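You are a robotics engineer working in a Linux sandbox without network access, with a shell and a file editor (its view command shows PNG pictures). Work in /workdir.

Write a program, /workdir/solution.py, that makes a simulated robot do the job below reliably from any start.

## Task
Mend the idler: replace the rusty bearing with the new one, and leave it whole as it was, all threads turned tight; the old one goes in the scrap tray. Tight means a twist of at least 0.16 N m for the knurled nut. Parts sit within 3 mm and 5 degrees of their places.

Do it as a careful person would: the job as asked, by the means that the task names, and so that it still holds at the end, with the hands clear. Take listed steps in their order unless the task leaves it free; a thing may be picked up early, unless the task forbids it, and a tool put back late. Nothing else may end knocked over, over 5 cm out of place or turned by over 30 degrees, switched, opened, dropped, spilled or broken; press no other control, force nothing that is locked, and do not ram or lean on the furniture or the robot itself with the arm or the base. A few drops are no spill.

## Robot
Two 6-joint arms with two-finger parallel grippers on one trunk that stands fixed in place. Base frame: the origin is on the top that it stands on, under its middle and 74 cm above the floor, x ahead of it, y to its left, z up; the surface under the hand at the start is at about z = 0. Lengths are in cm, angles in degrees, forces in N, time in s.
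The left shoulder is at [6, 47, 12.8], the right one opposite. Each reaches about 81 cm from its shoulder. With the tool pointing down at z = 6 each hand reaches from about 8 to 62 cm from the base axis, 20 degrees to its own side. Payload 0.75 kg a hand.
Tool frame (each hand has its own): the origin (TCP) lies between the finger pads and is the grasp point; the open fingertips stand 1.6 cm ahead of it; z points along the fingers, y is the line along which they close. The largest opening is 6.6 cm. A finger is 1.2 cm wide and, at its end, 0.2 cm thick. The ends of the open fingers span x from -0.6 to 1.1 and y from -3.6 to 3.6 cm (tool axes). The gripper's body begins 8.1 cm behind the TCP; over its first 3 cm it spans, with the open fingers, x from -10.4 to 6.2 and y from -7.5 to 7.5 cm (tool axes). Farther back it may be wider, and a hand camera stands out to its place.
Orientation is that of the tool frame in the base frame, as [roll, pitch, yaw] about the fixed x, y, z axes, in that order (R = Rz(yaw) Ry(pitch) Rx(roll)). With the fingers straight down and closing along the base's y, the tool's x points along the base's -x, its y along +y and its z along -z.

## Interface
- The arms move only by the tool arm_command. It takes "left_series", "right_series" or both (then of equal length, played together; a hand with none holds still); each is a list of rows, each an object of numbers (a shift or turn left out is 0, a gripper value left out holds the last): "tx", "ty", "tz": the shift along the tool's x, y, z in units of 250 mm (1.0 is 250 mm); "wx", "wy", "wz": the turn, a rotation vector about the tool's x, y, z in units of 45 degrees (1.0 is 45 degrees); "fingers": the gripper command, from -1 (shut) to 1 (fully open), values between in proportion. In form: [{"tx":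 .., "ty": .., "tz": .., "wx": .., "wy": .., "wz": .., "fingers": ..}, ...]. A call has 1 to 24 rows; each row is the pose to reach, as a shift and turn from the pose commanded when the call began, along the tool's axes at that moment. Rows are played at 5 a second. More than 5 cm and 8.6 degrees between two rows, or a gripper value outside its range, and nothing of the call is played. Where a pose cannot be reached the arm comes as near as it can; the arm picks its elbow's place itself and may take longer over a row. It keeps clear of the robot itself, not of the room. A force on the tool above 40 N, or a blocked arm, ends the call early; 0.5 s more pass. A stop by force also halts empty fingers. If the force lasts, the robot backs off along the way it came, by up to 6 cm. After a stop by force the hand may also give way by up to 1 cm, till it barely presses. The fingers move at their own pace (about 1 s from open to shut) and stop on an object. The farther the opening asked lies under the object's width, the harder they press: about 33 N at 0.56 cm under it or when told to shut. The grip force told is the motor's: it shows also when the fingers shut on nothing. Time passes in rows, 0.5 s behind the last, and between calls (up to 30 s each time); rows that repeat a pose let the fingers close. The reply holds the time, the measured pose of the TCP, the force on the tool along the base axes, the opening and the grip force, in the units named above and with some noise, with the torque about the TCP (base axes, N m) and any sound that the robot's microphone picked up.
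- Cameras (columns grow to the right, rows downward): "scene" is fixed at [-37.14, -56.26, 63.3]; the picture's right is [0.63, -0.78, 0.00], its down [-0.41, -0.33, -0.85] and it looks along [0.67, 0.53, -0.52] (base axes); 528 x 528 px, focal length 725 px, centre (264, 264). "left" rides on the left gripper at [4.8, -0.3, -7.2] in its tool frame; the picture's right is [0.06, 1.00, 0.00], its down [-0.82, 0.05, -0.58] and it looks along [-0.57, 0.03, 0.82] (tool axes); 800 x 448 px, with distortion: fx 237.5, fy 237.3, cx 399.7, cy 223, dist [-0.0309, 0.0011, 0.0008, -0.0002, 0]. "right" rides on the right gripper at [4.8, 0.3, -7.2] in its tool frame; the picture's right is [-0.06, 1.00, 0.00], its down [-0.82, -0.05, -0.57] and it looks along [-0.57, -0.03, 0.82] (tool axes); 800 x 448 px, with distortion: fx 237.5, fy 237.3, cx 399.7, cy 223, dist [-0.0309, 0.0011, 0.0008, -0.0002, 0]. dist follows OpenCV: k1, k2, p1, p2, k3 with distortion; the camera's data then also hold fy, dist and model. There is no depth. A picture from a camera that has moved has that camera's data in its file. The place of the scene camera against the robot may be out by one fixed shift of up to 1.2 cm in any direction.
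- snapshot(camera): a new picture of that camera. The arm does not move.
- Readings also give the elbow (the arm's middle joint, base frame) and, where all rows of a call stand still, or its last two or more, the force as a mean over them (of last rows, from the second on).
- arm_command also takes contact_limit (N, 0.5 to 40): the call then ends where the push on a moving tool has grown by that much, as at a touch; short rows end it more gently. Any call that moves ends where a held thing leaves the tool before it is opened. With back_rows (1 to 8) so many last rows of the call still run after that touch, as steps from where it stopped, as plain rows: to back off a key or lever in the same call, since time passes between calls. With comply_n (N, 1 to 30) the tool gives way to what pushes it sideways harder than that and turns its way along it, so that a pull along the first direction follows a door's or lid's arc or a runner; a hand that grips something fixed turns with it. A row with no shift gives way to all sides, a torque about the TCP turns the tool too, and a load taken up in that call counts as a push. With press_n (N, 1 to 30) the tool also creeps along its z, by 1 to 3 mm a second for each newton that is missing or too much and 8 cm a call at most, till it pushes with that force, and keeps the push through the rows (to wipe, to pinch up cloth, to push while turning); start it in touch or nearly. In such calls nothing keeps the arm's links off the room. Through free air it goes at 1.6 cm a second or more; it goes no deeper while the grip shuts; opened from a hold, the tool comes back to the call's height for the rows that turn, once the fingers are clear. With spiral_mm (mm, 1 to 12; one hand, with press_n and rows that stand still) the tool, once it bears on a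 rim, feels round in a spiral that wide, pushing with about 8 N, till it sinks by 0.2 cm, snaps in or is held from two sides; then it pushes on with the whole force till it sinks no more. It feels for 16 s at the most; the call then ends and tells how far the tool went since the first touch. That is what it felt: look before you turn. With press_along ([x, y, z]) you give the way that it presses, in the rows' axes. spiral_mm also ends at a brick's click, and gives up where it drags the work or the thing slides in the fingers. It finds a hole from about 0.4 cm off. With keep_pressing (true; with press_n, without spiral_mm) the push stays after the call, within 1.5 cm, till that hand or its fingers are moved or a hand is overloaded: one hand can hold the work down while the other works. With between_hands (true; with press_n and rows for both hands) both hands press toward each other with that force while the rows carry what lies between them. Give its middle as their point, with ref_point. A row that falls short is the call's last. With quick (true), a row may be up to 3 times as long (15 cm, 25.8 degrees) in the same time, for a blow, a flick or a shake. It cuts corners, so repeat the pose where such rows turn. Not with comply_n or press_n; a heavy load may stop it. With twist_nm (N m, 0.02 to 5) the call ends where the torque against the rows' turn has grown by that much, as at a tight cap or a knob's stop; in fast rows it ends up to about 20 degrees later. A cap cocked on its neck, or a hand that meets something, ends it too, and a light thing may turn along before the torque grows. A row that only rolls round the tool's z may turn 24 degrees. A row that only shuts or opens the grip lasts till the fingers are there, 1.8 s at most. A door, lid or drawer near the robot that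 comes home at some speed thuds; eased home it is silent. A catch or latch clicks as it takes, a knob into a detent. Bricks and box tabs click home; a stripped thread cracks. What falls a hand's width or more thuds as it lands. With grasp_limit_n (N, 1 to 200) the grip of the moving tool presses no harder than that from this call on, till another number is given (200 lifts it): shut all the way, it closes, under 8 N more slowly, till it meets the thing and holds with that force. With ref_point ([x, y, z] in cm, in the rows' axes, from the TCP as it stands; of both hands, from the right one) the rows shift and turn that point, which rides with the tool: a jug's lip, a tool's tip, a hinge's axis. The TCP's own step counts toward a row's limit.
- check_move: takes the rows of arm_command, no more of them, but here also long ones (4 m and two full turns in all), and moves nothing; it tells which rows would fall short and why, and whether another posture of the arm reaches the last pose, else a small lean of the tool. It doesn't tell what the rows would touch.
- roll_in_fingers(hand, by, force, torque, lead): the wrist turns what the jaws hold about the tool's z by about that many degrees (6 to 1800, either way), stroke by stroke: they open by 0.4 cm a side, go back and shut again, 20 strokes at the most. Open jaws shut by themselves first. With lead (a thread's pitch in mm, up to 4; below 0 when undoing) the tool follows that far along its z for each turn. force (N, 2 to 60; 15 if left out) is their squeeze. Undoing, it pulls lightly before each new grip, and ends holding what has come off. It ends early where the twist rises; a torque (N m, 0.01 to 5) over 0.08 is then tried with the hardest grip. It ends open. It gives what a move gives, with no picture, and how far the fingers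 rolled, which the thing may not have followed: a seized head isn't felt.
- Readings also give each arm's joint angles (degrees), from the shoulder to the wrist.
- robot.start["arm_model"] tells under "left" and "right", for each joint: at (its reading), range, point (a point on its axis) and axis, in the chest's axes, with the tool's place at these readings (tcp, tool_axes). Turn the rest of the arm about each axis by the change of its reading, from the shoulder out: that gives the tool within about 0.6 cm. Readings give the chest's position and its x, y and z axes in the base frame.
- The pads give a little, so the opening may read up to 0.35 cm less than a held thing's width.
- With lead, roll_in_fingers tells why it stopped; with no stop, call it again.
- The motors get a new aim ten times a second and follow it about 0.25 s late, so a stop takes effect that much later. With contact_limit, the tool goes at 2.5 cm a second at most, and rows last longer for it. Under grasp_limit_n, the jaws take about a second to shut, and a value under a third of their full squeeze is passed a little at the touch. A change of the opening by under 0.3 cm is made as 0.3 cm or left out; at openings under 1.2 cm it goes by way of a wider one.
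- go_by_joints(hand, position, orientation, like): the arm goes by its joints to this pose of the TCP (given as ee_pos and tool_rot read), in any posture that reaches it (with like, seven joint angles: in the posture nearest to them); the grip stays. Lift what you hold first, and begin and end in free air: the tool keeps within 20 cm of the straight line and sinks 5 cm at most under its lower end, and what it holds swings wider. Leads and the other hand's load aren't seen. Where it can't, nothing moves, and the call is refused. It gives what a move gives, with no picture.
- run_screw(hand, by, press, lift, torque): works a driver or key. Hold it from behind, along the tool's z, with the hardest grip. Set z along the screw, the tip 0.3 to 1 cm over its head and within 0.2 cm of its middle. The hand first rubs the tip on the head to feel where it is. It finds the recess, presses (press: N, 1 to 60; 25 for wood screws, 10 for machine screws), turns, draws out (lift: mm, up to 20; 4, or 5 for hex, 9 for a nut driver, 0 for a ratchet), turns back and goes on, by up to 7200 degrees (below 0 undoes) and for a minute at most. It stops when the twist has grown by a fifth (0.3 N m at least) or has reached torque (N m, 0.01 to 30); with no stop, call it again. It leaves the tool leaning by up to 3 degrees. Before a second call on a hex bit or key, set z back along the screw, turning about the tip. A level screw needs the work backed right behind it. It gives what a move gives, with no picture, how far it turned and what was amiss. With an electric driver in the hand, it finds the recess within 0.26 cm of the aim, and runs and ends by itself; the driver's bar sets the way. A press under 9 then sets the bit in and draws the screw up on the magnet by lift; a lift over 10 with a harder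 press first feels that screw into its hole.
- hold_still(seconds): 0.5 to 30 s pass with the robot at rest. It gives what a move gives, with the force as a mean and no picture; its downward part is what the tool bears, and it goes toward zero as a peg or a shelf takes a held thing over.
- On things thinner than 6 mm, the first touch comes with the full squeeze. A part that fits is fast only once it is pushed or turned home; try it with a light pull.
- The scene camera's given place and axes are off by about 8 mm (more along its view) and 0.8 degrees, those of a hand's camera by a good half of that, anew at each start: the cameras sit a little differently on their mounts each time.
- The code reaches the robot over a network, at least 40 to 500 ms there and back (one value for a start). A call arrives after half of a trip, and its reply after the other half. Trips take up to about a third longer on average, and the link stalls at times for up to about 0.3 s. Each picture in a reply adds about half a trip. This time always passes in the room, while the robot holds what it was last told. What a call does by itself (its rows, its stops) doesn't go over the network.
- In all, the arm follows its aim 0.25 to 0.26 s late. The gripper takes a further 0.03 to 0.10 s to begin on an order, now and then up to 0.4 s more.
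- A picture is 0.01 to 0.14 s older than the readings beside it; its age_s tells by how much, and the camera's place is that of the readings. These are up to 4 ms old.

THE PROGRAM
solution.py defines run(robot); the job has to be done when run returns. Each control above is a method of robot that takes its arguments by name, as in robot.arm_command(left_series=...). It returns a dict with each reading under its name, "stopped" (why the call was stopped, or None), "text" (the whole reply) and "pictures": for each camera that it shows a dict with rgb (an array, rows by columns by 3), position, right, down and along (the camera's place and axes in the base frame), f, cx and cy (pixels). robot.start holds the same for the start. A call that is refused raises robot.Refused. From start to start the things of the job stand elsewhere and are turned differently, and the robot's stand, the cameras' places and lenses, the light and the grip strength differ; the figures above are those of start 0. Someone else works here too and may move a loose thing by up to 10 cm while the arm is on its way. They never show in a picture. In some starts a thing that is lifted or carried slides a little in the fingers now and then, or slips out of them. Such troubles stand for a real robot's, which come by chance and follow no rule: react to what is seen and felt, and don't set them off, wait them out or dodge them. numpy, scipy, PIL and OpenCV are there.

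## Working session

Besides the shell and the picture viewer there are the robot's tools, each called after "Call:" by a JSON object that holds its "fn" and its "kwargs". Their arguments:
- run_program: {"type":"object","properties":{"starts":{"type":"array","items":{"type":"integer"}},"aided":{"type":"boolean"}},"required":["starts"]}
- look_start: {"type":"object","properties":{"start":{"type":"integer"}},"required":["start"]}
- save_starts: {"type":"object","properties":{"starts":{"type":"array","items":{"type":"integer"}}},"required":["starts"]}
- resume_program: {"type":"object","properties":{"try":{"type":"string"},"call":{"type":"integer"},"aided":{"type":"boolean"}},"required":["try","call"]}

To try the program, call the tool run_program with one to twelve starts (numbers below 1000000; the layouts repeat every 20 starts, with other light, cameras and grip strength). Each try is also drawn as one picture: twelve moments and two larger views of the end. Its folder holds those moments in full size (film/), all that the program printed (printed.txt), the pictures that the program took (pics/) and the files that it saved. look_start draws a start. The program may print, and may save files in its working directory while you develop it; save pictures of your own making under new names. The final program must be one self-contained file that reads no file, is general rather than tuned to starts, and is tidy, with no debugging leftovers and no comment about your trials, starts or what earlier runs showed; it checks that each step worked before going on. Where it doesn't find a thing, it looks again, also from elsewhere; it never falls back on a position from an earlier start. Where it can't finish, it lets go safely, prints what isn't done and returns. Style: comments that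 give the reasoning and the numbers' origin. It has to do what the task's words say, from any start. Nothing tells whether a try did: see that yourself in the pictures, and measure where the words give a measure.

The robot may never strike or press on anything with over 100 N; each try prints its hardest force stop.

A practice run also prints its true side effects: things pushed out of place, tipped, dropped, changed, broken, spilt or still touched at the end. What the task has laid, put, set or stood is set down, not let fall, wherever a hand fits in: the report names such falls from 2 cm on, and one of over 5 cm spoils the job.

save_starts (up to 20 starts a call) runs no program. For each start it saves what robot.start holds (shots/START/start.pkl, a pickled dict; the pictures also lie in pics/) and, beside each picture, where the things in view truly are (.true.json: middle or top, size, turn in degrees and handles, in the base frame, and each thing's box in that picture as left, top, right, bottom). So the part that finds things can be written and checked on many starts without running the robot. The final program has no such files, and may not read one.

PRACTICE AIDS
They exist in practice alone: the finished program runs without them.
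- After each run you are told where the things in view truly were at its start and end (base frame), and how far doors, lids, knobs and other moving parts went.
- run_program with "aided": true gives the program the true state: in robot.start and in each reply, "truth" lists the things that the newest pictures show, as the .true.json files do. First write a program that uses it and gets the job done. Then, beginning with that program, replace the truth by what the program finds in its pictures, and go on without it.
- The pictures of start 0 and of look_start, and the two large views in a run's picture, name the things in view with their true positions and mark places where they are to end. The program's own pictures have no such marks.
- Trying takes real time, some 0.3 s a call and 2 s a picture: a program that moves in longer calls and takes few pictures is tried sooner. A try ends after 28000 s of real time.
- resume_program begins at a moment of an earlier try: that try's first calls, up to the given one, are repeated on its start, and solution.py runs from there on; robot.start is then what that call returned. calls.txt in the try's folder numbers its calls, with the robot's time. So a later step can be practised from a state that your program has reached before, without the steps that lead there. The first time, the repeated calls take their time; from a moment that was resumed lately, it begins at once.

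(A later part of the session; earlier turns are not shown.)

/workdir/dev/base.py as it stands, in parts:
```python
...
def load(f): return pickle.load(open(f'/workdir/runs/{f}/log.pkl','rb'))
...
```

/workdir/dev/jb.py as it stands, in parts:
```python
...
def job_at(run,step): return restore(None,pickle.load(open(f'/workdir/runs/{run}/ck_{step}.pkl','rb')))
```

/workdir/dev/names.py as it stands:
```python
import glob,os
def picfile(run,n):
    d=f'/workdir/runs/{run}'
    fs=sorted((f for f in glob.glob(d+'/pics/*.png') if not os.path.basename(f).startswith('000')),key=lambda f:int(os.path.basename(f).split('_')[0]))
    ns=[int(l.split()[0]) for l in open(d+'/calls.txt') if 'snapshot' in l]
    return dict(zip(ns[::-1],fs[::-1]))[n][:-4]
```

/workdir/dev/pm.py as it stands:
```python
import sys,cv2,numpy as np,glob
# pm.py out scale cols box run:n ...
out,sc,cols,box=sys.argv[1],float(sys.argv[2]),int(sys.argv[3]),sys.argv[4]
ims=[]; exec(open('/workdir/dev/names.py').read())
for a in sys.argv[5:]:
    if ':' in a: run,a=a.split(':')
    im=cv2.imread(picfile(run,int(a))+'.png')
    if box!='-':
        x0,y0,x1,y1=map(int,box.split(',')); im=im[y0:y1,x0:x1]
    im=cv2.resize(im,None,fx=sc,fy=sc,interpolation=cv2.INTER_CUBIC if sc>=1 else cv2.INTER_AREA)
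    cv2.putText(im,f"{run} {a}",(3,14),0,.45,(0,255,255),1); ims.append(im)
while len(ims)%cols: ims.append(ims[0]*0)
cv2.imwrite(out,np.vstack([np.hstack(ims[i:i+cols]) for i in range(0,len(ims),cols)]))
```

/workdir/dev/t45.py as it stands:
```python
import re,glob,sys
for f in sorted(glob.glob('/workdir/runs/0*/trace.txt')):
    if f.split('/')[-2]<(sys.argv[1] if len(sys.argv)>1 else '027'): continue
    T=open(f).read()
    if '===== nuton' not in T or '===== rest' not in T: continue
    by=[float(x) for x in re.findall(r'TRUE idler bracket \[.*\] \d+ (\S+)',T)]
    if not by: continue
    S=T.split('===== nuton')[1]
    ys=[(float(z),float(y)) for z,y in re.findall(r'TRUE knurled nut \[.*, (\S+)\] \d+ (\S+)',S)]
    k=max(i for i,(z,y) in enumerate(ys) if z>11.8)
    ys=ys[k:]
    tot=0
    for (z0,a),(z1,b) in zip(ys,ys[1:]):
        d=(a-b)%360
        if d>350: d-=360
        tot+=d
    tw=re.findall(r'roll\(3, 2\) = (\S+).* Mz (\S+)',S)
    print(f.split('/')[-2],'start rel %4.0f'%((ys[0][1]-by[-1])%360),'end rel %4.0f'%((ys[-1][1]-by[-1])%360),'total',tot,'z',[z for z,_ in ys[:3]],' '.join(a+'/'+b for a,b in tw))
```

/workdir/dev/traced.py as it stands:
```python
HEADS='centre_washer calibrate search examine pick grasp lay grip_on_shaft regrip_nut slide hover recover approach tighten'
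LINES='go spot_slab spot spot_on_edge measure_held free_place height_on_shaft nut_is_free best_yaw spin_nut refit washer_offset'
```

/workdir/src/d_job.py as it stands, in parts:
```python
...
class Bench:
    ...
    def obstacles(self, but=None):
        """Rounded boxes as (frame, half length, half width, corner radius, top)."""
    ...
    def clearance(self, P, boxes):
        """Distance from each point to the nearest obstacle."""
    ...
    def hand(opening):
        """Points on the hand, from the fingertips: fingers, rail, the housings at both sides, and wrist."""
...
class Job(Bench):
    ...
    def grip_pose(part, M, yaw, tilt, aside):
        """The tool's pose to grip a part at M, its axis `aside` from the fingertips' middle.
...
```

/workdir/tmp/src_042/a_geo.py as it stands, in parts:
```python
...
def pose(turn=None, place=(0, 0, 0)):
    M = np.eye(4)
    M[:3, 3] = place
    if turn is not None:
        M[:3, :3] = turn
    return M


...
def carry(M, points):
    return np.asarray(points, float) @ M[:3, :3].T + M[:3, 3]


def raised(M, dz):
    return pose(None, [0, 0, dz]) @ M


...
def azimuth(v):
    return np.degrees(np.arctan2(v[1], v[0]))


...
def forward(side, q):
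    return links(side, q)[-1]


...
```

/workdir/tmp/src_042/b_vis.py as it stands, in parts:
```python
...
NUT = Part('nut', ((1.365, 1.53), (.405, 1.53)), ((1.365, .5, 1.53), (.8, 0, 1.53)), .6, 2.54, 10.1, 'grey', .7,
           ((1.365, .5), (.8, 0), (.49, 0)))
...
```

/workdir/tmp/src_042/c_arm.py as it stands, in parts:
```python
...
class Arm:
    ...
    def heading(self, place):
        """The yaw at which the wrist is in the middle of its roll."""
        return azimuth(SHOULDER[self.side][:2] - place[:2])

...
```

```bash
cd /workdir && cat src/c_arm.py
```

```text
# ------------------------------------------------------------------- one arm

class Arm:
    """One arm, steered by where its fingertips truly are.

    A Kalman filter on sightings of the bracket estimates `errors`: 0-5 the joints'
    zero offsets, 6-8 the camera's turn on its mount, 9 the hand's length, 10-15 the
    shift and turn that remain in the present posture, 16-18 the bracket's shift and
    yaw. The joints trail their commands by gravity and friction; `lag` leads them
    by as much, so it has to know the `way` that each joint last turned.
    """
    POSTURE = np.array([.1, .1, .1, .15, .15, .15])
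    SPRING = np.radians([43, 265, 227, 10, 37, 10])  # N m for a degree between command and reading
    REACH = 59.7  # shoulder to wrist; nearer to 60.6, where the elbow is straight, fine moves go astray

    def __init__(self, robot, side):
        self.robot, self.side = robot, side
        self.home = pose(pointing_down(180), [35, .8 * SHOULDER[side][1], 28])  # over everything, out of the other's way
        self.part = self.held = None  # what the jaws hold, and its pose in the hand
        self.first_opening = self.first_held = None  # as they were when the jaws shut
        self.lost = None  # a part that has slipped out and is yet to be traced
        self.anchor = self.sighted_at = None
        self.load = 0.
        self.lean_back = 17  # keeps the elbow over the arm's foot; a wall may stand right behind that
        self.way = np.array([0, 1, 1, 0, 0, 0.])
        self.take(robot.start)
        self.resync()
        self.mount = inv(read_pose(robot.start, side)) @ Picture(robot.start['pictures'][side]).told
        self.errors = np.zeros(19)
        self.errors[9] = .15
        self.doubt = np.diag(np.r_[1, .5, .5, 2.2, 2.2, 2.2, .35, .35, .1, .15, self.POSTURE, 0, 0, 0] ** 2)

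    # Where things are

    def tool(self, errors=None):
        e = self.errors if errors is None else errors
        M = forward(self.side, self.q + e[:6]) @ pose(None, TIP + [0, 0, e[9]])
        return pose(twist(e[10:16])[:3, :3] @ M[:3, :3], M[:3, 3] + e[10:13])

    def lens(self, errors=None):
        e = self.errors if errors is None else errors
        return twist(np.r_[0, 0, 0, e[6:9]]) @ pose(None, -TIP) @ self.mount

    def camera(self, errors=None):
        return self.tool(errors) @ self.lens(errors)

    def held_height(self):
        return (self.tool() @ self.held)[2, 3]

    def bracket(self, errors=None):
        e = self.errors if errors is None else errors
        return self.anchor @ pose(rz(e[18]), [e[16], e[17], 0])

    def expect_bracket(self, M):
        """Starts afresh from a rough pose of the bracket."""
        self.anchor = M
        self.errors[16:] = self.doubt[16:] = self.doubt[:, 16:] = 0
        self.doubt[16:, 16:] = np.diag([2., 2, 6]) ** 2

    def on_shaft(self, z):
        return pose(None, self.bracket()[:3, 3] + [0, 0, z])

    def joints_for(self, M):
        e = self.errors
        M = pose(twist(e[10:16])[:3, :3].T @ M[:3, :3], M[:3, 3] - e[10:13])
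        return backward(self.side, M @ pose(None, -TIP - [0, 0, e[9]])) - e[:6]

    def heading(self, place):
        """The yaw at which the wrist is in the middle of its roll."""
        return azimuth(SHOULDER[self.side][:2] - place[:2])

    def distance(self, place):
        return norm(SHOULDER[self.side][:2] - place[..., :2], axis=-1)

    def behind_post(self, place):
        """The post stands 47 cm from the shoulder: an arm stretched that far has to stay ahead of it."""
        return (self.distance(place) > 36) & (place[..., 0] < 6)

    def reaches(self, M, spare=0.):
        _, shoulder, elbow = self.joints_for(M)[:3]
        stretch = (UPPER_ARM + FOREARM) * np.cos(np.radians(elbow - KINK) / 2)
        return shoulder > -self.lean_back and elbow > KINK and stretch < self.REACH - spare

    def leaned_in(self, M, spare=0.):
        """M, turned about the fingertips as far as it takes to reach it."""
        axis = rz(self.heading(M[:3, 3])) @ [0, 1 if self.distance(M[:3, 3]) > 35 else -1, 0]
        for tilt in np.arange(0, 46, .25):
            leaned = pose(twist(np.r_[0, 0, 0, tilt * axis])[:3, :3] @ M[:3, :3], M[:3, 3])
            if self.reaches(leaned, spare):
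                return leaned
        raise Trouble(f'the {self.side} arm cannot reach {np.round(M[:3, 3])}')

    # Seeing

    def snap(self):
        picture = Picture(self.robot.snapshot(camera=self.side)['pictures'][self.side])
        picture.blank_fingers(self.mount, self.opening)
        return picture

    def sight(self, picture, cylinders, moved=.03, start=None):
        """Updates `errors` from the bracket's plate, which may have slid by about
        `moved` since it was last seen. Tells whether the plate was found."""
        if self.sighted_at is not None:
            # What was learnt about one posture fades over some 25 cm of travel.
            keep = np.exp(-.03 - norm(gap(self.sighted_at, self.tool()) * [1, 1, 1, .2, .2, .2]) / 25)
            fade = np.r_[np.ones(10), np.full(6, keep), np.ones(3)]
            self.errors, self.doubt = self.errors * fade, self.doubt * np.outer(fade, fade)
            self.doubt[10:16, 10:16] += np.diag(self.POSTURE ** 2) * (1 - keep ** 2)
        self.sighted_at = self.tool()
        doubt = self.doubt + np.diag(np.r_[np.zeros(16), moved, moved, 8 * moved] ** 2)

        def expected(errors):
            return inv(self.camera(errors)) @ self.bracket(errors)

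        guess = expected(self.errors)
        J = np.array([gap(guess, expected(self.errors + e * 1e-3)) / 1e-3 for e in np.eye(19)]).T
        S = J @ doubt @ J.T
        start, spans = (guess, (6, 3, 2)) if start is None else (start, (10, 6, 3, 2))
        M, information, found = fit_plate(picture, start, guess, inv(S), spans, cylinders)
        if found:
            gain = doubt @ J.T @ inv(S)
            for _ in range(3):
                self.errors = self.errors + gain @ gap(expected(self.errors), M)
            self.doubt = doubt - gain @ (S - inv(inv(S) + information)) @ gain.T
        return found

    # Commands

    def take(self, reply):
        self.q = backward(self.side, read_pose(reply, self.side))
        self.opening, self.stopped = reply[self.side + '_opening'], reply.get('stopped')
        self.twist = reply[self.side + '_wrist_torque'][2]

    def check_grip(self):
        """The jaws close in when a part slips out. After the pulley they may stop on its washer, 0.25 narrower."""
        if self.part and self.opening < self.first_opening - (.15 if self.part is STACK else .5):
            self.lost, self.part, self.load = self.part, None, 0.
            if self.lost is STACK and self.opening > WASHER.width - .3:
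                self.part, self.first_opening = WASHER, self.opening
                self.held = self.first_held = self.held @ pose(None, [0, 0, WASHER.seat - STACK.seat])
            raise Trouble(f'the {self.lost.name} slipped out of the {self.side} hand')

    def give(self, q):
        """Degrees by which the joints give way to 1 N pulling the hand down."""
        return np.degrees(jacobian(self.side, q)[2]) / 100 / self.SPRING

    def lag(self, q, way):
        """Command minus reading, measured in slow moves of each joint both ways."""
        back = np.array([-.16, -1.4 - 1.6 * np.sin(np.radians(q[1] + KINK)), -.85, -.17, -.25, -.22])
        forth = np.array([.16, -.12, .08, .17, .25, .22])
        return (back + forth) / 2 + way * (forth - back) / 2 + self.load * self.give(q)

    def resync(self):
        self.command = self.q + self.lag(self.q, self.way)

    def call(self, rows, **options):
        try:
            self.take(self.robot.arm_command(**{self.side + '_series': rows}, **options))
        except self.robot.Refused as refusal:
            raise Trouble(f'a move was refused ({refusal})') from refusal
        if self.stopped:
            self.way[:3] = 0
            self.resync()
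            if 'blocked' in self.stopped and self.q[1] < -9:
                self.lean_back = min(self.lean_back, -self.q[1] - 4)
        self.check_grip()

    def send(self, commands, quick=False):
        """Plays joint commands, with rows put between where a step would be refused."""
        path, last = [], self.command
        for q in commands:
            step = gap(forward(self.side, last), forward(self.side, q))
            count = int(max(norm(step[:3]) / 4.5, norm(step[3:]) / (24 if quick else 8))) + 1
            path += list(np.linspace(last, q, count + 1)[1:])
            last = q
        for first in range(0, len(path), 24):
            origin = forward(self.side, self.command)
            steps = [gap(origin, forward(self.side, q)) / [25, 25, 25, 45, 45, 45] for q in path[first:first + 24]]
            self.command = path[first:first + 24][-1]
            self.call([dict(zip(('tx', 'ty', 'tz', 'wx', 'wy', 'wz'), step.tolist())) for step in steps], quick=quick)
            if self.stopped:
                return
        if np.abs(self.command - self.q).max() > 8:
            self.resync()

    def play(self, poses, free=True):
        """Takes the fingertips through these poses, leaning the hand where it must. In free
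        air, a miss at the end means that the command is not where it was thought to be."""
        commands, last, command, run = [], self.q, self.command, np.zeros(6)
        for M in poses:
            q = self.joints_for(self.leaned_in(M))
            q[5] = np.clip(last[5] + wrap(q[5] - last[5]), -ROLL_LIMIT, ROLL_LIMIT)
            moves = np.abs(q - last) > .02
            way = np.where(moves, np.sign(q - last), self.way)
            run = np.where(way == self.way, run, 0) + np.abs(q - last) * moves
            self.way, last = way, np.where(moves, q, last)
            command = np.where(moves, q + self.lag(q, way), command)
            command[2] = max(command[2], KINK + 6)
            commands.append(command)
        self.send(commands + [command])
        if free and not self.stopped:
            miss = self.q + self.lag(self.q, self.way) - self.command
            self.command = np.clip(self.command + miss * (run > .3) * np.where(np.abs(miss) > .5, .8, .3),
                                   self.q + self.lag(self.q, -1) - .5, self.q + self.lag(self.q, 1) + .5)

    def line(self, A, B, step):
        """Poses from A to B, easing in and out. The roll goes the way round that
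        stays within the wrist's range."""
        rolls = [self.joints_for(M)[5] for M in (A, B)]
        A, B = A @ pose(rz(-rolls[0])), B @ pose(rz(-rolls[1]))
        d = gap(A, B)
        count = int(max(norm(d[:3]) / step, (norm(d[3:]) + abs(rolls[1] - rolls[0])) / 7)) + 1
        shares = np.arange(1, count + 1) / count
        if count > 2:
            shares = np.r_[.4 / count, shares[:-1], 1 - .45 / count, 1 - .15 / count, 1]
        return [A @ twist(d * k) @ pose(rz(rolls[0] + k * (rolls[1] - rolls[0]))) for k in shares]

    def move(self, goal, step=1., free=True):
        self.play(self.line(self.tool(), goal, step), free)

    def rise(self, dz, step=1.):
        self.move(raised(self.tool(), dz), step)

    def settle(self, goal, level=.05, upright=.12):
        """Nudges the fingertips to within `level` sideways and `upright` in height."""
        goal = self.leaned_in(goal)
        for _ in range(9):
            miss = gap(self.tool(), goal)
            if norm(miss[:2]) < level and abs(miss[2]) < upright and norm(miss[3:5]) < 15 * level:
                return
            self.nudge(goal, upright)

    def nudge(self, goal, upright):
        """Each joint that is stirred adds scatter, more so if it has to turn back,
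        so the set of joints with the least expected miss is chosen."""
        weight = np.array([1, 1, .06 / upright, .08, .08, .03])
        J, now = jacobian(self.side, self.q) * weight[:, None], self.tool()
        miss = np.r_[goal[:3, 3] - now[:3, 3], rotvec(goal @ inv(now))] * weight
        options = []
        for choice in range(1, 64):
            used, d = (choice >> np.arange(6) & 1) > 0, np.zeros(6)
            d[used] = np.linalg.solve(J[:, used].T @ J[:, used] + 3e-4 * np.eye(used.sum()), J[:, used].T @ miss)
            scatter = np.where(np.sign(d) == self.way, 1, 1.5) * [.06, .09, .1, .07, .12, .1] * used
            options.append((norm(J @ d - miss) ** 2 + norm(J * scatter) ** 2, choice, d))
        d = min(options)[2]
        way = np.where(d != 0, np.sign(d), self.way)
        change = .85 * d + .9 * (self.lag(self.q, way) - self.lag(self.q, self.way))
        self.way = way
        # A degree beyond the friction is some 15 N, should the hand be against something.
        least, most = self.q + d + self.lag(self.q, -1) - 1, self.q + d + self.lag(self.q, 1) + 1
        self.send([np.clip(self.command + k * change, least, most) for k in (.7, 1, 1)])

    def lower(self, goal):
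        """Goes down to the goal in steps. Tells whether something bore the hand first."""
        z = self.tool()[2, 3]
        while z > goal[2, 3] + .01:
            z = max(z - .15, goal[2, 3])
            self.play([at_height(goal, z)], free=False)
            if self.stopped or self.tool()[2, 3] > z + .22:
                return True
        return False

    def press(self, newtons, drop=0.):
        """Goes down by `drop` and bears on what is there, or below 0 pulls up. The elbow does it, as
        the forearm is about level at the nut. The shoulder is left to its friction, so it can't creep."""
        q = self.q.copy()
        q[[2, 4]] += np.linalg.pinv(jacobian(self.side, q)[:3, [2, 4]]) @ [0, 0, -drop]
        self.way[:5] = 0, 0, np.sign(newtons), 0, -np.sign(drop)
        self.send([q + self.lag(q, self.way) - newtons * self.give(q)] * 2)

    def roll(self, by, step=20., **options):
        """Turns the last joint alone, clockwise from above, and tells how far it went."""
        before = self.q[5]
        by = np.clip(before + by, -ROLL_LIMIT, ROLL_LIMIT) - before
        count = min(int(abs(by) / step) + 1, 23)
        self.command = self.command + [0, 0, 0, 0, 0, by]
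        self.way[5] = np.sign(by)
        self.call([dict(wz=float(by * min(k / count, 1) / 45)) for k in range(1, count + 2)], **options)
        return self.q[5] - before

    def jaws(self, width, **options):
        """At full stretch the joints' friction alone can read as 40 N, which halts the jaws."""
        for _ in range(4):
            self.call([dict(fingers=float(np.clip(width / 3.3 - 1, -1, 1)))] * 3, **options)
            if not self.stopped:
                return
        raise Trouble(f'the {self.side} jaws do not move')

    def grip(self, part, M, newtons):
        """Shuts on a part at M, and tells whether the jaws stopped at its width."""
        self.jaws(0, grasp_limit_n=newtons)
        if abs(self.opening - part.width) > .19:
            return False
        # The jaws centre the part and square it along their y.
        D = inv(self.tool()) @ M
        self.held = pose(np.diag([1., -1, -1]) @ ry(azimuth([-D[2, 2], D[0, 2]])), D[:3, 3] * [1, 0, 1])
        self.part, self.first_opening, self.first_held = part, self.opening, self.held
        return True

    def release(self, width):
        self.part = None
        self.jaws(width)
        self.load = 0.

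    def let_go(self, width):
        """Takes the push off the hand first, so that it doesn't jump as the jaws open."""
        self.load = 0.
        self.way[1:3] = 0
        self.send([self.q + self.lag(self.q, self.way)] * 2)
        self.release(width)
```

```bash
cd /workdir && cat dev/tr.sh; dev/tr.sh 043_start162 385 440 '' 220 | head -90; sed -n 386,425p runs/043_start162/calls.txt | cut -c1-260
```

```text
#!/bin/bash
# tr.sh run from to [exclude-regex] [width]
awk -v a=$2 -v b=$3 '$1+0>=a && $1+0<=b' /workdir/runs/$1/trace.txt | sed -E 's/ +/ /g; s/^ //; s/^([0-9]+) [0-9.]+ /\1 /; s/= None //; s/lean /l/; s/(right|left), //; s/\[ /[/g; s/ \]/]/g; s/(settle|move|go)\([^)]*\)/\1/' | grep -vE "> |release|best_yaw|${4:-NOTHING}" | cut -c1-${5:-150}
385 move tip [0.15 -0.16 12.95] l0.5 q5 -60 open 4.50 Mz 0.03 
386 sighted True shift [0.03 -0.02 -0.]
386 height_on_shaft(pulley, 0.10) = 3.88 tip [0.18 -0.14 12.95] l0.5 q5 -60 open 4.50 Mz 0.03 
387 washer_offset(pic, [22.45 -9.9 21.58]/35.4, [19.62 -6.41 3.9]/0.0) = [-0.02 0.03 -0.07] tip [0.18 -0.14 12.95] l0.5 q5 -60 open 4.50 Mz 0.03 
387 ===== nuton
389 go tip [-15.3 -8.19 15.34] l0.2 q5 1 open 5.00 Mz 0.03 
390 spot() = [4.13 -12.81 -0.03]/0.8 
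390 < search = [4.13 -12.81 -0.03]/0.8 tip [-15.3 -8.19 15.34] l0.2 q5 1 open 5.00 Mz 0.03 
391 go tip [-16.27 -7.42 5.48] l10.7 q5 58 open 5.00 Mz -0.03 
392 TRUE knurled nut [-4.1, -9.6, 0.8] 0 -89.0
394 go tip [-14.4 -7.18 5.3] l10.3 q5 -57 open 5.00 Mz -0.02 
395 < examine tip [-14.4 -7.18 5.3] l10.3 q5 -57 open 5.00 Mz -0.02 
395 < pick tip [-14.4 -7.18 5.3] l10.3 q5 -57 open 5.00 Mz -0.02 
397 go tip [-15.06 -8.19 15.53] l0.2 q5 -0 open 5.00 Mz -0.04 
398 spot() = [-3.39 -9.91 0.33]/4.0 
398 < search = [-3.39 -9.91 0.33]/4.0 tip [-15.06 -8.19 15.53] l0.2 q5 -0 open 5.00 Mz -0.04 
400 go tip [-25.74 -8.33 7.34] l26.8 q5 86 open 5.00 Mz -0.15 
403 go tip [-18.33 -6.28 7.09] l26.9 q5 -85 open 5.00 Mz 0.15 
404 < examine = [-3.75 -9.78 -0.1]/0.0 tip [-18.33 -6.28 7.09] l26.9 q5 -85 open 5.00 Mz 0.15 
405 HIGHWAY
409 move tip [-22.45 -4.32 24.2] l4.9 q5 -18 open 4.10 Mz -0.03 
409 TROUBLE the right arm did not get to [-4. -10. 6.]
413 < recover tip [-22.44 -4.32 24.2] l4.7 q5 -17 open 4.70 Mz 0.03 
415 go tip [-22.04 -7.94 36.16] l0.4 q5 -0 open 5.00 Mz 0.08 
416 spot() = [-3.32 -9.76 0.14]/7.1 
416 < search = [-3.32 -9.76 0.14]/7.1 tip [-22.04 -7.94 36.16] l0.4 q5 -0 open 5.00 Mz 0.08 
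418 go tip [-25.89 -8.05 7.26] l26.7 q5 86 open 5.00 Mz -0.20 
421 go tip [-18.36 -5.85 7.22] l26.9 q5 -85 open 5.00 Mz 0.17 
422 < examine = [-3.79 -9.79 -0.12]/0.1 tip [-18.36 -5.85 7.22] l26.9 q5 -85 open 5.00 Mz 0.17 
423 HIGHWAY
427 move tip [-22.57 -4.29 24.11] l5.1 q5 -18 open 4.10 Mz -0.07 
427 TROUBLE the right arm did not get to [-4. -10. 5.]
431 < recover tip [-22.51 -4.26 24.14] l5.0 q5 -18 open 4.70 Mz -0.05 
433 go tip [-22.08 -8.05 36.25] l0.8 q5 0 open 5.00 Mz 0.09 
434 spot() = [-3.36 -9.82 0.16]/8.1 
434 < search = [-3.36 -9.82 0.16]/8.1 tip [-22.08 -8.05 36.25] l0.8 q5 0 open 5.00 Mz 0.09 
436 go tip [-25.95 -7.81 7.37] l27.1 q5 86 open 5.00 Mz -0.19 
439 go tip [-18.51 -5.58 7.36] l27.2 q5 -85 open 5.00 Mz 0.19 
440 < examine = [-3.73 -9.8 -0.08]/0.0 tip [-18.51 -5.58 7.36] l27.2 q5 -85 open 5.00 Mz 0.19 
386 638.8 s snapshot
387 639.1 s snapshot
388 640.4 s arm_command
389 644.3 s arm_command
390 644.4 s snapshot
391 649.5 s arm_command
392 649.5 s snapshot
393 655.0 s arm_command
394 655.7 s arm_command
395 655.8 s snapshot
396 657.4 s arm_command
397 662.1 s arm_command
398 662.2 s snapshot
399 667.9 s arm_command
400 669.3 s arm_command
401 669.3 s snapshot
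402 674.8 s arm_command
403 679.0 s arm_command
404 679.0 s snapshot
405 680.8 s arm_command
406 686.0 s arm_command
407 687.6 s arm_command
408 689.0 s arm_command
409 689.7 s arm_command
410 690.7 s arm_command
411 692.0 s arm_command
412 693.0 s arm_command
413 694.8 s arm_command
414 696.4 s arm_command
415 700.2 s arm_command
416 700.2 s snapshot
417 705.9 s arm_command
418 707.7 s arm_command
419 707.7 s snapshot
420 713.2 s arm_command
421 717.6 s arm_command
422 717.6 s snapshot
423 719.4 s arm_command
424 724.6 s arm_command
425 726.2 s arm_command
```

```bash
cd /workdir && cat dev/build.py; ls dev; cat dev/rep.sh; ls runs/043_start162
```

```text
import sys,pickle,os
# build.py [final] | [resume=TRY:STEP] [until=STEP] [verbose]
opt=dict((a.split('=')+[''])[:2] for a in sys.argv[1:])
s=''.join(open(f'/workdir/src/{f}.py').read() for f in ('a_geo','b_vis','c_arm','d_job'))
if 'final' not in opt:
    res=None
    if 'resume' in opt:
        t,st=opt['resume'].split(':'); res=('/workdir/runs/'+t,st)
        print('call',pickle.load(open(f'{res[0]}/ck_{st}.pkl','rb'))['n'])
    s+=f"\nRESUME={res!r}; UNTIL={opt.get('until','')!r}; VERBOSE={'verbose' in opt}\n"
    s+=open('/workdir/dev/traced.py').read()+open('/workdir/dev/harness.py').read()
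    if 'extra' in opt: s+=open('/workdir/dev/'+opt['extra']).read()
open('/workdir/solution.py','w').write(s); compile(s,'solution.py','exec')
arm.py
base.py
build.py
dbg.py
exp1.py
exp10.py
exp11.py
exp12.py
exp13.py
exp14.py
exp15.py
exp16.py
exp2.py
exp3.py
exp4.py
exp5.py
exp6.py
exp7.py
exp8.py
exp9.py
harness.py
jb.py
kin.py
lm.py
m2.py
mont.py
names.py
pm.py
rep.sh
sub.py
t1.py
t10.py
t11.py
t12.py
t13.py
t14.py
t15.py
t16.py
t17.py
t18.py
t19.py
t2.py
t20.py
t21.py
t22.py
t23.py
t24.py
t25.py
t26.py
t27.py
t28.py
t29.py
t3.py
t30.py
t31.py
t32.py
t33.py
t34.py
t35.py
t36.py
t37.py
t38.py
t39.py
t4.py
t40.py
t41.py
t42.py
t43.py
t44.py
t45.py
t46.py
t47.py
t48.py
t49.py
t5.py
t50.py
t51.py
t52.py
t53.py
t6.py
t7.py
t8.py
t9.py
tr.sh
traced.py
vis.py
#!/bin/bash
cd /workdir; python3 dev/t45.py $1 | sed -E 's/start rel.*total/total/; s/z \[.*\]//' | cut -c1-150; grep -c "sighted False" runs/$1*/trace.txt | grep -v ":0"; grep -E "STOPPED|SOUND|DETOUR|HIGHWAY|centre_washer\(|grasp = False|grip.*= False|examine = None|height_on_shaft.*= None|measure_held.*= False" runs/$1*/trace.txt | grep -v "torque grew" | sed -E "s/ +/ /g; s/runs.$1_start//; s/.trace.txt//; s/; the commanded pose is now the measured one//; s/\(the readings are from after the stop\)//" | cut -c1-150
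calls.txt
ck_newon.pkl
ck_nutoff.pkl
ck_nuton.pkl
ck_scrap.pkl
ck_stackoff.pkl
ck_stackon.pkl
ck_survey.pkl
film
film.png
log.pkl
pics
printed.txt
solution.py
trace.txt
```

```bash
cd /workdir && cat dev/jb.py; cat dev/harness.py; python3 - <<'E'
import pickle
L=pickle.load(open('runs/043_start162/log.pkl','rb'))
print(type(L),len(L))
for e in L:
    if 405<=e.get('n',0)<=409:
        print(e.keys())
        break
E
```

```text
exec(open('/workdir/dev/base.py').read()); exec(open('/workdir/src/c_arm.py').read()); exec(open('/workdir/src/d_job.py').read())
h=open('/workdir/dev/harness.py').read(); exec(h[h.index('PARTS ='):h.index('SHORT =')])
def job_at(run,step): return restore(None,pickle.load(open(f'/workdir/runs/{run}/ck_{step}.pkl','rb')))


# ======================= DEV HARNESS =======================
import pickle, traceback, sys, functools
np.set_printoptions(precision=2, suppress=True, linewidth=220)
class Proxy:
    def __init__(s, robot, n=0):
        s.r, s.n, s.start, s.Refused, s.truth, s.t = robot, n, robot.start, robot.Refused, {}, 0
        s.note(robot.start)
    def note(s, r):
        s.t = r.get('t', s.t); s.last = r
        for t in r.get('truth') or []:
            if 'centre' in t: s.truth[t['name']] = dict(t, n=s.n)
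    def __getattr__(s, k):
        f = getattr(s.r, k)
        def g(**kw):
            try: r = f(**kw)
            except s.Refused as e: trace('REFUSED', e); print('[refused]', end=' '); raise
            s.n += 1; s.note(r); return r
        return g
TRACE = open('trace.txt', 'w'); LOG = []; CALLS = []; DEPTH = [0]; PX = [None]; JOB = [None]
def trace(*a):
    print(f'{PX[0].n:4d} {PX[0].t:6.1f} ' + '  ' * DEPTH[0], *a, file=TRACE, flush=True)
def brief(v):
    if isinstance(v, Arm): return v.side
    if isinstance(v, Part): return v.name
    if isinstance(v, Picture): return 'pic'
    if isinstance(v, np.ndarray): return f'{v[:3,3]}/{lean(v):.1f}' if v.shape == (4, 4) else str(v)
    if isinstance(v, (float, np.floating)): return f'{v:.2f}'
    if isinstance(v, tuple) and len(v) < 4: return '(' + ','.join(map(brief, v)) + ')'
    if isinstance(v, (list, type({}.values()))): return f'[{len(v)}]'
    return str(v)[:60]
def tipof(a):
    B = a.bracket()[:3, 3] if a.anchor is not None else 0
    return f'tip {a.tool()[:3,3]-B} lean {lean(a.tool()):.1f} q5 {a.q[5]:.0f} open {a.opening:.2f} Mz {a.twist:.2f}' + (f' part {(a.tool()@a.held)[:3,3]-B}/{lean(a.tool()@a.held):.1f}' if a.part and a.held is not None else '') + (f' STOP {a.stopped}' if a.stopped else '')
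def traced(cls, name, head=False):
    import inspect
    static = isinstance(inspect.getattr_static(cls, name), staticmethod); f = getattr(cls, name)
    def g(*a, **k):
        arm = next((x for x in a if isinstance(x, Arm)), None)
        if arm is None and not static and name not in ('spot', 'spot_on_edge', 'free_place'): arm = a[0].main
        args = ', '.join([brief(x) for x in a[0 if static else 1:]] + [f'{n}={brief(v)}' for n, v in k.items()])
        if name in ('refit', 'spot', 'spot_slab'): args = ''
        if head: trace(f'> {name}({args})')
        DEPTH[0] += 1
        try: r = f(*a, **k)
        finally: DEPTH[0] -= 1
        if name != 'refit' or sys._getframe(1).f_code.co_name in ('close_in', 'lay'):
            trace(f'< {name}' if head else f'{name}({args})', '=', brief(r), tipof(arm) if arm else '', f'held {brief(arm.held)}' if name == 'measure_held' else '')
        return r
    setattr(cls, name, staticmethod(g) if static else g)
for n in 'settle lower roll grip release move'.split(): traced(Arm, n)
for n in HEADS.split(): traced(Job, n, True)
for n in LINES.split(): traced(Job, n)
_snap, _call, _sight = Arm.snap, Arm.call, Arm.sight
SEEN = {}
def snap(self):
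    p = _snap(self); P = PX[0]
    LOG.append(dict(n=P.n, side=self.side, cam=self.camera(), tool=self.tool(), B=None if self.anchor is None else self.bracket(), open=self.opening, mount=self.mount, lens=self.lens(), held=self.held, part=self.part and self.part.name, truth=P.last.get('truth'), fn=sys._getframe(1).f_code.co_name + '/' + sys._getframe(2).f_code.co_name))
    for k, t in P.truth.items():
        if t['n'] == P.n and 'leaflet' not in k:
            v = (t['centre'], t['tilt'], t['yaw'] if 'brack' in k or 'nut' in k else 0)
            if SEEN.get(k) != v: SEEN[k] = v; trace('      TRUE', k, *v)
    return p
def call(self, rows, **kw):
    try: _call(self, rows, **kw)
    finally:
        r = PX[0].last; h = self.side
        CALLS.append(dict(n=PX[0].n, side=h, q=self.q, qc=self.command, way=self.way.copy(), F=r.get(h + '_mean force', r[h + '_force']), M=r[h + '_wrist_torque'], load=self.load, part=self.part and self.part.name))
        if self.stopped: trace('STOPPED', self.stopped, 'F', r[h + '_force'])
        for l in r['text'].split('\n'):
            if any(w in l.lower() for w in ('sound', 'thud', 'click', 'crack', 'heard')): trace('SOUND', l[:150])
        if VERBOSE and self.part: trace('   .', tipof(self), 'F', np.array(r.get(h + '_mean force', r[h + '_force'])))
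def sight(self, *a, **k):
    b = inv(self.bracket()) @ self.tool(); r = _sight(self, *a, **k); d = (inv(self.bracket()) @ self.tool())[:3, 3] - b[:3, 3]
    trace('sighted', r, 'shift', d)
    if LOG: LOG[-1].update(cam=self.camera(), tool=self.tool(), B=self.bracket(), mount=self.mount, lens=self.lens())
    return r
_play = Arm.play
def play(self, poses, free=True):
    top = max(M[2, 3] for M in poses)
    if any(norm(gap(M, self.home)) < .01 for M in poses[1:-1]): trace('DETOUR')
    elif top > 26 and top > max(poses[0][2, 3], poses[-1][2, 3]) + 2: trace('HIGHWAY')
    return _play(self, poses, free)
Arm.snap, Arm.call, Arm.sight, Arm.play = snap, call, sight, play
PARTS = {p.name: p for p in (NUT, STACK, OLD, NEW)}
def enc(v):
    return ('part', v.name) if isinstance(v, Part) else ('arm', v.side) if isinstance(v, Arm) else ('list', [enc(x) for x in v]) if isinstance(v, list) else ('dict', [(enc(k), enc(x)) for k, x in v.items()]) if isinstance(v, dict) else ('raw', v)
def dump(job):
    return dict(n=PX[0].n, job={k: enc(v) for k, v in job.__dict__.items()}, arms={a.side: {k: enc(v) for k, v in a.__dict__.items() if k != 'robot'} for a in job.arms})
def restore(robot, S):
    job = Job.__new__(Job); arms = {h: Arm.__new__(Arm) for h in S['arms']}
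    dec = lambda e: PARTS[e[1]] if e[0] == 'part' else arms[e[1]] if e[0] == 'arm' else [dec(x) for x in e[1]] if e[0] == 'list' else {dec(k): dec(x) for k, x in e[1]} if e[0] == 'dict' else e[1]
    for h, a in arms.items(): a.__dict__.update({k: dec(v) for k, v in S['arms'][h].items()}, robot=robot, home=pose(pointing_down(180), [35, .8 * SHOULDER[h][1], 28]))
    job.__dict__.update({k: dec(v) for k, v in S['job'].items()})
    return job
SHORT = 'survey nutoff stackoff scrap newon stackon nuton rest'.split()
_ti = Trouble.__init__
def ti(self, *a):
    _ti(self, *a); trace('TROUBLE', *a); print(f'[{PX[0].n}: {a[0]}]', end=' ')
Trouble.__init__ = ti
def run(robot):
    import time; t0 = time.time()
    S = pickle.load(open(f'{RESUME[0]}/ck_{RESUME[1]}.pkl', 'rb')) if RESUME else None
    P = PX[0] = Proxy(robot, S['n'] if S else 0)
    job = JOB[0] = restore(P, S) if S else Job(P)
    steps = list(zip(SHORT, [f for _, f in job.steps()]))
    if S: steps = steps[SHORT.index(RESUME[1]):]
    try:
        for name, step in steps:
            pickle.dump(dump(job), open(f'ck_{name}.pkl', 'wb'))
            trace('=====', name); print(f'{name}@{P.n}', end=' ')
            job.persist(step)
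            if name == UNTIL: break
        print('DONE', P.n, P.t, job.main.side, f'wall {time.time() - t0:.0f} cpu {time.process_time():.0f}')
    except Exception as e:
        trace(traceback.format_exc()); print('FAILED', P.n, repr(e))
    pickle.dump(dict(pics=LOG, calls=CALLS), open('log.pkl', 'wb'))
<class 'dict'> 2Traceback (most recent call last):
  File "<stdin>", line 5, in <module>
AttributeError: 'str' object has no attribute 'get'
```

```bash
cd /workdir && cat src/a_geo.py; cat dev/base.py
```

```text
"""Mend the idler: nut off, pulley stack off, swap the bearing, stack on, nut tight.

The joints are soft and their readings are some degrees out, while the parts fit
the shaft to a fraction of a millimetre. So each arm calibrates itself on the
bracket's plate, seen by its hand camera, and measures every part it holds with
that same camera. Lengths are in cm, angles in degrees, poses are 4 x 4 matrices.
"""
from collections import namedtuple
from contextlib import suppress
from itertools import product

import cv2
import numpy as np
from numpy.linalg import inv, norm
from scipy.ndimage import distance_transform_edt, gaussian_filter1d
from scipy.spatial.transform import Rotation


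class Trouble(Exception):
    """A step did not work."""


# ------------------------------------------------------------------ geometry

def rx(angle):
    c, s = np.cos(np.radians(angle)), np.sin(np.radians(angle))
    return np.array([[1, 0, 0], [0, c, -s], [0, s, c]])


def ry(angle):
    c, s = np.cos(np.radians(angle)), np.sin(np.radians(angle))
    return np.array([[c, 0, s], [0, 1, 0], [-s, 0, c]])


def rz(angle):
    c, s = np.cos(np.radians(angle)), np.sin(np.radians(angle))
    return np.array([[c, -s, 0], [s, c, 0], [0, 0, 1]])


def pose(turn=None, place=(0, 0, 0)):
    M = np.eye(4)
    M[:3, 3] = place
    if turn is not None:
        M[:3, :3] = turn
    return M


def rotvec(M):
    return Rotation.from_matrix(M[:3, :3]).as_rotvec(degrees=True)


def twist(x):
    """The pose made of a shift x[:3] and a rotation vector x[3:]."""
    return pose(Rotation.from_rotvec(x[3:], degrees=True).as_matrix(), x[:3])


def gap(A, B):
    """Shift and rotation vector from A to B, in A's axes."""
    D = inv(A) @ B
    return np.r_[D[:3, 3], rotvec(D)]


def carry(M, points):
    return np.asarray(points, float) @ M[:3, :3].T + M[:3, 3]


def raised(M, dz):
    return pose(None, [0, 0, dz]) @ M


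def at_height(M, z):
    return raised(M, z - M[2, 3])


def azimuth(v):
    return np.degrees(np.arctan2(v[1], v[0]))


def wrap(angle):
    return (angle + 180) % 360 - 180


def lean(M):
    """Angle between the z axis of M and the vertical."""
    return np.degrees(np.arccos(min(1., abs(M[2, 2]))))


def pointing_down(yaw, tilt=0.):
    """Tool axes: the hand camera toward `yaw`, the fingers tilted away from it."""
    return rz(yaw) @ np.diag([1., -1, -1]) @ ry(-tilt)


# ---------------------------------------------------------------- kinematics
# Link lengths are those of robot.start["arm_model"]. The upper arm has a kink.

SHOULDER = {'left': np.array([6, 47, 12.8]), 'right': np.array([6, -47, 12.8])}
UPPER_ARM, KINK, FOREARM, HAND = 30.585, 11.227, 30.0, 19.98
ROLL_LIMIT = 166  # the wrist rolls to 170 either way


def links(side, q):
    frames = [pose(rz(q[0]), SHOULDER[side])]
    for step in (pose(ry(q[1])), pose(ry(q[2]), ry(KINK) @ [0, 0, UPPER_ARM]), pose(rz(q[3])),
                 pose(ry(q[4]), [0, 0, FOREARM]), pose(rz(q[5]), [0, 0, HAND])):
        frames.append(frames[-1] @ step)
    return frames


def forward(side, q):
    return links(side, q)[-1]


def jacobian(side, q):
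    """Shift and turn of the TCP in base axes for one degree of each joint."""
    frames = links(side, q)
    J = np.zeros((6, 6))
    for i, (F, k) in enumerate(zip(frames, (2, 1, 1, 2, 1, 2))):
        J[:, i] = np.r_[np.radians(np.cross(F[:3, k], frames[-1][:3, 3] - F[:3, 3])), F[:3, k]]
    return J


def backward(side, M):
    """Joint angles, elbow up, that put the TCP at M."""
    wrist = M[:3, 3] - HAND * M[:3, 2] - SHOULDER[side]
    d = norm(wrist)

    def corner(a, b, opposite):
        return np.degrees(np.arccos(np.clip((a * a + b * b - opposite ** 2) / (2 * a * b), -1, 1)))

    q0 = azimuth(wrist)
    q1 = azimuth([wrist[2], norm(wrist[:2])]) - corner(UPPER_ARM, d, FOREARM) - KINK
    q2 = 180 - corner(UPPER_ARM, FOREARM, d) + KINK
    W = (rz(q0) @ ry(q1 + q2)).T @ M[:3, :3]
    return np.array([q0, q1, q2, azimuth(W[:, 2]), np.degrees(np.arccos(W[2, 2])),
                     azimuth([-W[2, 0], W[2, 1]])])


def read_pose(reply, side):
    turn = Rotation.from_euler('xyz', reply[side + '_tool_rot'], degrees=True)
    return pose(turn.as_matrix(), reply[side + '_ee_pos'])
import pickle,sys,glob
exec(open('/workdir/src/a_geo.py').read()); exec(open('/workdir/src/b_vis.py').read())
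np.set_printoptions(precision=2,suppress=True,linewidth=200)
def load(f): return pickle.load(open(f'/workdir/runs/{f}/log.pkl','rb'))
def pic_of(l):
    p=Picture(l['p'])
    if 'mount' in l: p.blank_fingers(l['mount'],l['open'])
    return p
def tru(l,name):
    for t in l['truth'] or []:
        if name in t['name'] and 'centre' in t: return t
def draw(p,M,part,half=60,sc=3,txt=''):
    P,_=outline(p,M,part); uv=p.project(carry(M,P)); c=p.project(carry(M,[[0,0,part.solid[-1][2]/2]]))[0]
    A=np.array([[sc,0,sc*(half-c[0])],[0,sc,sc*(half-c[1])]],float)
    im=cv2.warpAffine(np.uint8(p.image[...,::-1]).copy(),A,(int(2*half*sc),)*2,flags=cv2.INTER_CUBIC)
    for u in uv@A[:,:2].T+A[:,2]: cv2.circle(im,tuple(np.int32(u*16)),12,(0,255,0),-1,cv2.LINE_AA,4)
    cv2.putText(im,txt,(3,14),0,.45,(0,255,255),1); return im
def montage(ims,cols,out):
    while len(ims)%cols: ims.append(ims[0]*0)
    cv2.imwrite(out,np.vstack([np.hstack(ims[i:i+cols]) for i in range(0,len(ims),cols)]))
import json; exec(open("/workdir/dev/names.py").read())
def logpic(run,l,mask=True):
    f=picfile(run,l["n"])
    d=json.load(open(f+'.json')); d['rgb']=cv2.imread(f+'.png')[...,::-1].copy(); p=Picture(d)
    if mask: p.blank_fingers(l['mount'],l['open'])
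    return p
def pics(run): return {l['n']:l for l in load(run)['pics']}
```

```bash
cd /workdir && python3 - <<'E'
exec(open('dev/jb.py').read())
L=load('043_start162')
for e in L['calls']:
    if 396<=e['n']<=413: print(e['n'],e['q'],e['qc'],e['F'], forward('right',e['q'])[:3,3], forward('right',e['qc'])[:3,3], azimuth(forward('right',e['q'])[:2,0]))
E
grep -E "^ *40[4-9] " runs/043_start162/trace.txt | cut -c1-220
```

```text
396 [ 86.34  -0.18 122.75  12.36  51.84 -56.8 ] [ 86.17  -0.16 122.69  12.49  51.94 -57.  ] [-1.08, -0.41, 4.29] [  4.77 -13.57   7.09] [  4.83 -13.56   7.11] -44.199999999999996
397 [ 92.28  -4.88 106.46   2.04  78.62  -0.12] [ 92.58  -4.8  105.73   1.83  78.69   0.59] [2.2, -11.7, -5.1] [  4.   -14.35  17.21] [  3.89 -14.05  17.53] -88.0
399 [124.63  -6.29 123.4  -27.98  55.06  81.95] [124.74  -6.17 123.55 -28.5   54.79  82.58] [-2.3, 0.0, 6.3] [ -6.39 -15.54  11.51] [ -6.39 -15.47  11.43] -122.89999999999999
400 [124.68  -3.47 126.32 -30.24  50.06  85.58] [124.74  -3.32 126.44 -30.82  49.89  86.37] [-0.8, -0.3, 6.8] [ -6.39 -15.53   8.76] [ -6.34 -15.47   8.67] -122.90000000000002
402 [ 99.34  -3.75 123.08   9.14  48.73 -17.28] [ 99.13  -3.75 123.08   9.5   49.13 -18.21] [-1.7, 0.7, 4.8] [ -1.93 -13.48   9.05] [ -1.89 -13.6    9.04] -69.2
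403 [ 83.07  -2.52 125.8   34.59  50.42 -84.76] [ 83.03  -2.48 125.44  34.78  50.71 -85.  ] [0.3, 1.9, 3.8] [  1.35 -12.79   8.99] [  1.31 -12.65   9.17] -33.599999999999994
405 [ 82.97  -2.5  125.78  34.72  50.44 -85.12] [ 83.    -2.53 125.57  34.77  50.7  -84.99] [-1.0, -0.43, 3.29] [  1.38 -12.77   9.  ] [  1.33 -12.72   9.13] -33.40000000000001
406 [101.76   3.39  74.09   4.93 100.67 -19.67] [103.98   5.72  70.39   2.63 102.99 -14.98] [5.9, -17.0, -10.2] [ -3.32 -10.5   29.  ] [ -4.13 -10.    29.3 ] -57.699999999999996
407 [102.23   1.73  79.09   4.19  95.5  -18.05] [104.62  11.54 105.86   1.83  62.65 -13.45] [1.7, 3.6, 12.6] [ -3.42 -10.42  27.51] [-4.25 -9.93  7.22] -59.29999999999999
408 [102.46   0.44  83.56   3.96  91.79 -17.49] [104.6   11.54 105.86   1.85  62.65 -13.46] [2.5, 1.3, 9.0] [ -3.43 -10.7   26.01] [-4.25 -9.93  7.22] -59.90000000000001
409 [102.45   0.45  83.71   4.02  91.75 -17.5 ] [104.6   11.54 105.86   1.85  62.65 -13.46] [1.92, 2.98, 9.7] [ -3.44 -10.73  25.92] [-4.25 -9.93  7.22] -59.9
410 [-17.4   -8.42  86.36  -2.88 102.59 -18.95] [-17.32  -9.46  86.41  -3.05 102.64 -18.8 ] [1.5, -1.0, -1.8] [ 34.95 -57.1   29.66] [ 34.62 -57.01  30.19] -179.1
411 [-17.25  -8.4   86.33  -3.01 102.67 -18.83] [-17.32  -9.46  86.41  -3.05 102.64 -18.8 ] [5.15, -2.58, 4.99] [ 34.95 -57.06  29.67] [ 34.62 -57.01  30.19] -179.1
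412 [102.53   0.5   83.65   3.89  91.83 -17.31] [102.61  -0.47  83.33   3.85  91.5  -17.28] [4.0, -5.7, -1.2] [ -3.45 -10.73  25.92] [ -3.48 -10.76  26.74] -59.999999999999986
413 [102.56   0.47  83.68   3.79  91.79 -17.3 ] [102.61  -0.47  83.33   3.85  91.5  -17.28] [2.07, -5.19, -1.89] [ -3.43 -10.73  25.92] [ -3.48 -10.76  26.74] -59.99999999999999
 404  679.0    < examine = [-3.75 -9.78 -0.1 ]/0.0 tip [-18.33  -6.28   7.09] lean 26.9 q5 -85 open 5.00 Mz 0.15 
 404  679.0    > grasp(right, nut, [-225.79 -210.79 -195.79 -180.79 -165.79 -150.79 -135.79 -120.79 -105.79  -90.79  -75.79  -60.79  -45.79  -30.79  -15.79   -0.79   14.21   29.21   44.21   59.21   74.21], 0, 0.33)
 404  679.0      best_yaw(right, nut, [-225.79 -210.79 -195.79 -180.79 -165.79 -150.79 -135.79 -120.79 -105.79  -90.79  -75.79  -60.79  -45.79  -30.79  -15.79   -0.79   14.21   29.21   44.21   59.21   74.21], <function J
 405  680.8      release(4.14) = None tip [-18.3   -6.26   7.1 ] lean 27.0 q5 -85 open 4.10 Mz -0.02 
 405  680.8        HIGHWAY
 409  689.7        move([ -3.59 -10.07   5.5 ]/0.0) = None tip [-22.45  -4.32  24.2 ] lean 4.9 q5 -18 open 4.10 Mz -0.03 
 409  689.7        TROUBLE the right arm did not get to [ -4. -10.   6.]
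 409  689.7  > recover()
```

```bash
cd /workdir && python3 dev/pm.py tmp/a.png 0.9 2 - 043_start162:398 401 404 416
```

```text
(no output)
```

View /workdir/tmp/a.png

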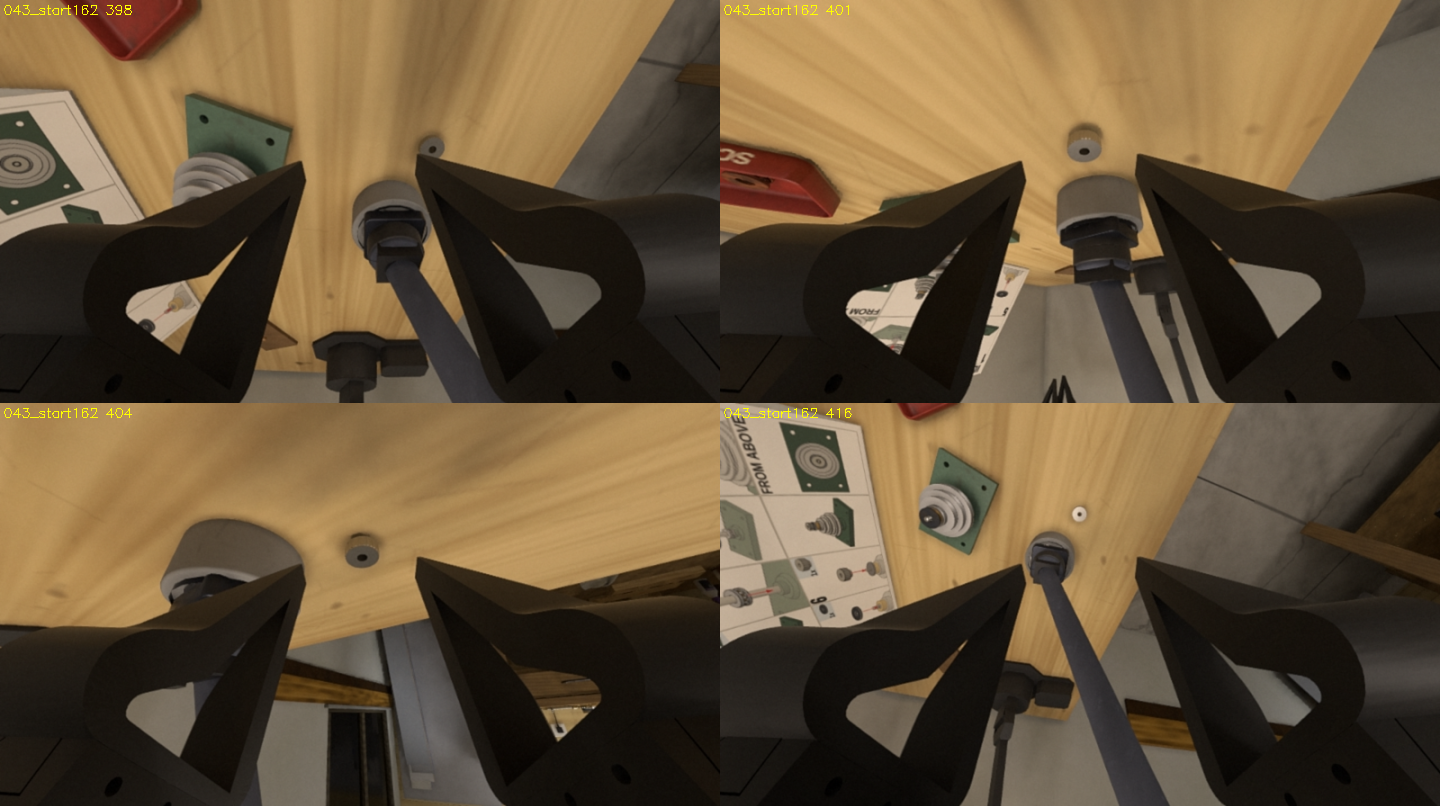

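```bash
cd /workdir && python3 - <<'E'
exec(open('dev/jb.py').read())
J=job_at('043_start162','nuton'); a=J.main
M=pose(None,[-3.75,-9.78,0]); J.lying[NUT]=M
P=J.hand(4.14); boxes=J.obstacles(NUT)
for yaw in a.heading(M[:3,3])+J.ANY_YAW:
    G=J.grip_pose(NUT,M,yaw,0,.33)
    print(round(yaw), np.array([J.clearance(carry(raised(G,h),P),boxes).min() for h in (0,2.5,5,8,12,20)]))
E
```

```text
-225 [-2.8  -1.55 -1.4  -0.18  0.7   0.13]
-210 [-2.8  -1.58 -1.84 -1.81 -1.26  0.54]
-195 [-2.77 -1.03 -1.01 -1.13 -1.73 -1.22]
-180 [-2.8  -1.3  -1.3  -1.1  -1.2  -1.18]
-165 [-2.42 -1.26 -1.56 -1.64 -1.24 -0.83]
-150 [-1.76 -0.3  -0.21 -0.82 -1.41 -1.11]
-135 [-2.8  -0.31  0.18  0.84  0.26 -0.86]
-120 [-2.8  -2.14 -1.79 -1.3  -0.42  0.87]
-105 [-2.8  -2.97 -2.6  -2.55 -2.15 -0.58]
-90 [-2.81 -2.65 -2.7  -2.71 -2.8  -2.67]
-75 [-2.28 -1.39 -1.88 -2.26 -2.5  -2.84]
-60 [-1.98 -0.55 -0.55 -0.66 -1.5  -2.9 ]
-45 [-2.8  -1.25 -1.25  0.47  0.61 -0.9 ]
-30 [-2.8  -1.49 -1.53 -1.29 -0.62  1.19]
-15 [-2.8  -0.84 -0.88 -1.38 -1.66 -0.64]
0 [-2.8  -1.52 -1.4  -1.22 -1.01 -1.23]
15 [-2.8  -1.71 -1.82 -1.61 -0.93 -0.78]
30 [-1.4  -1.4  -0.86 -1.44 -1.87 -0.96]
45 [-2.26 -2.26  0.1   0.47 -0.4  -1.39]
60 [-1.93 -1.93 -0.32 -0.39 -0.18  0.21]
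75 [-1.9  -1.9   0.09 -0.03 -0.4  -0.08]
```

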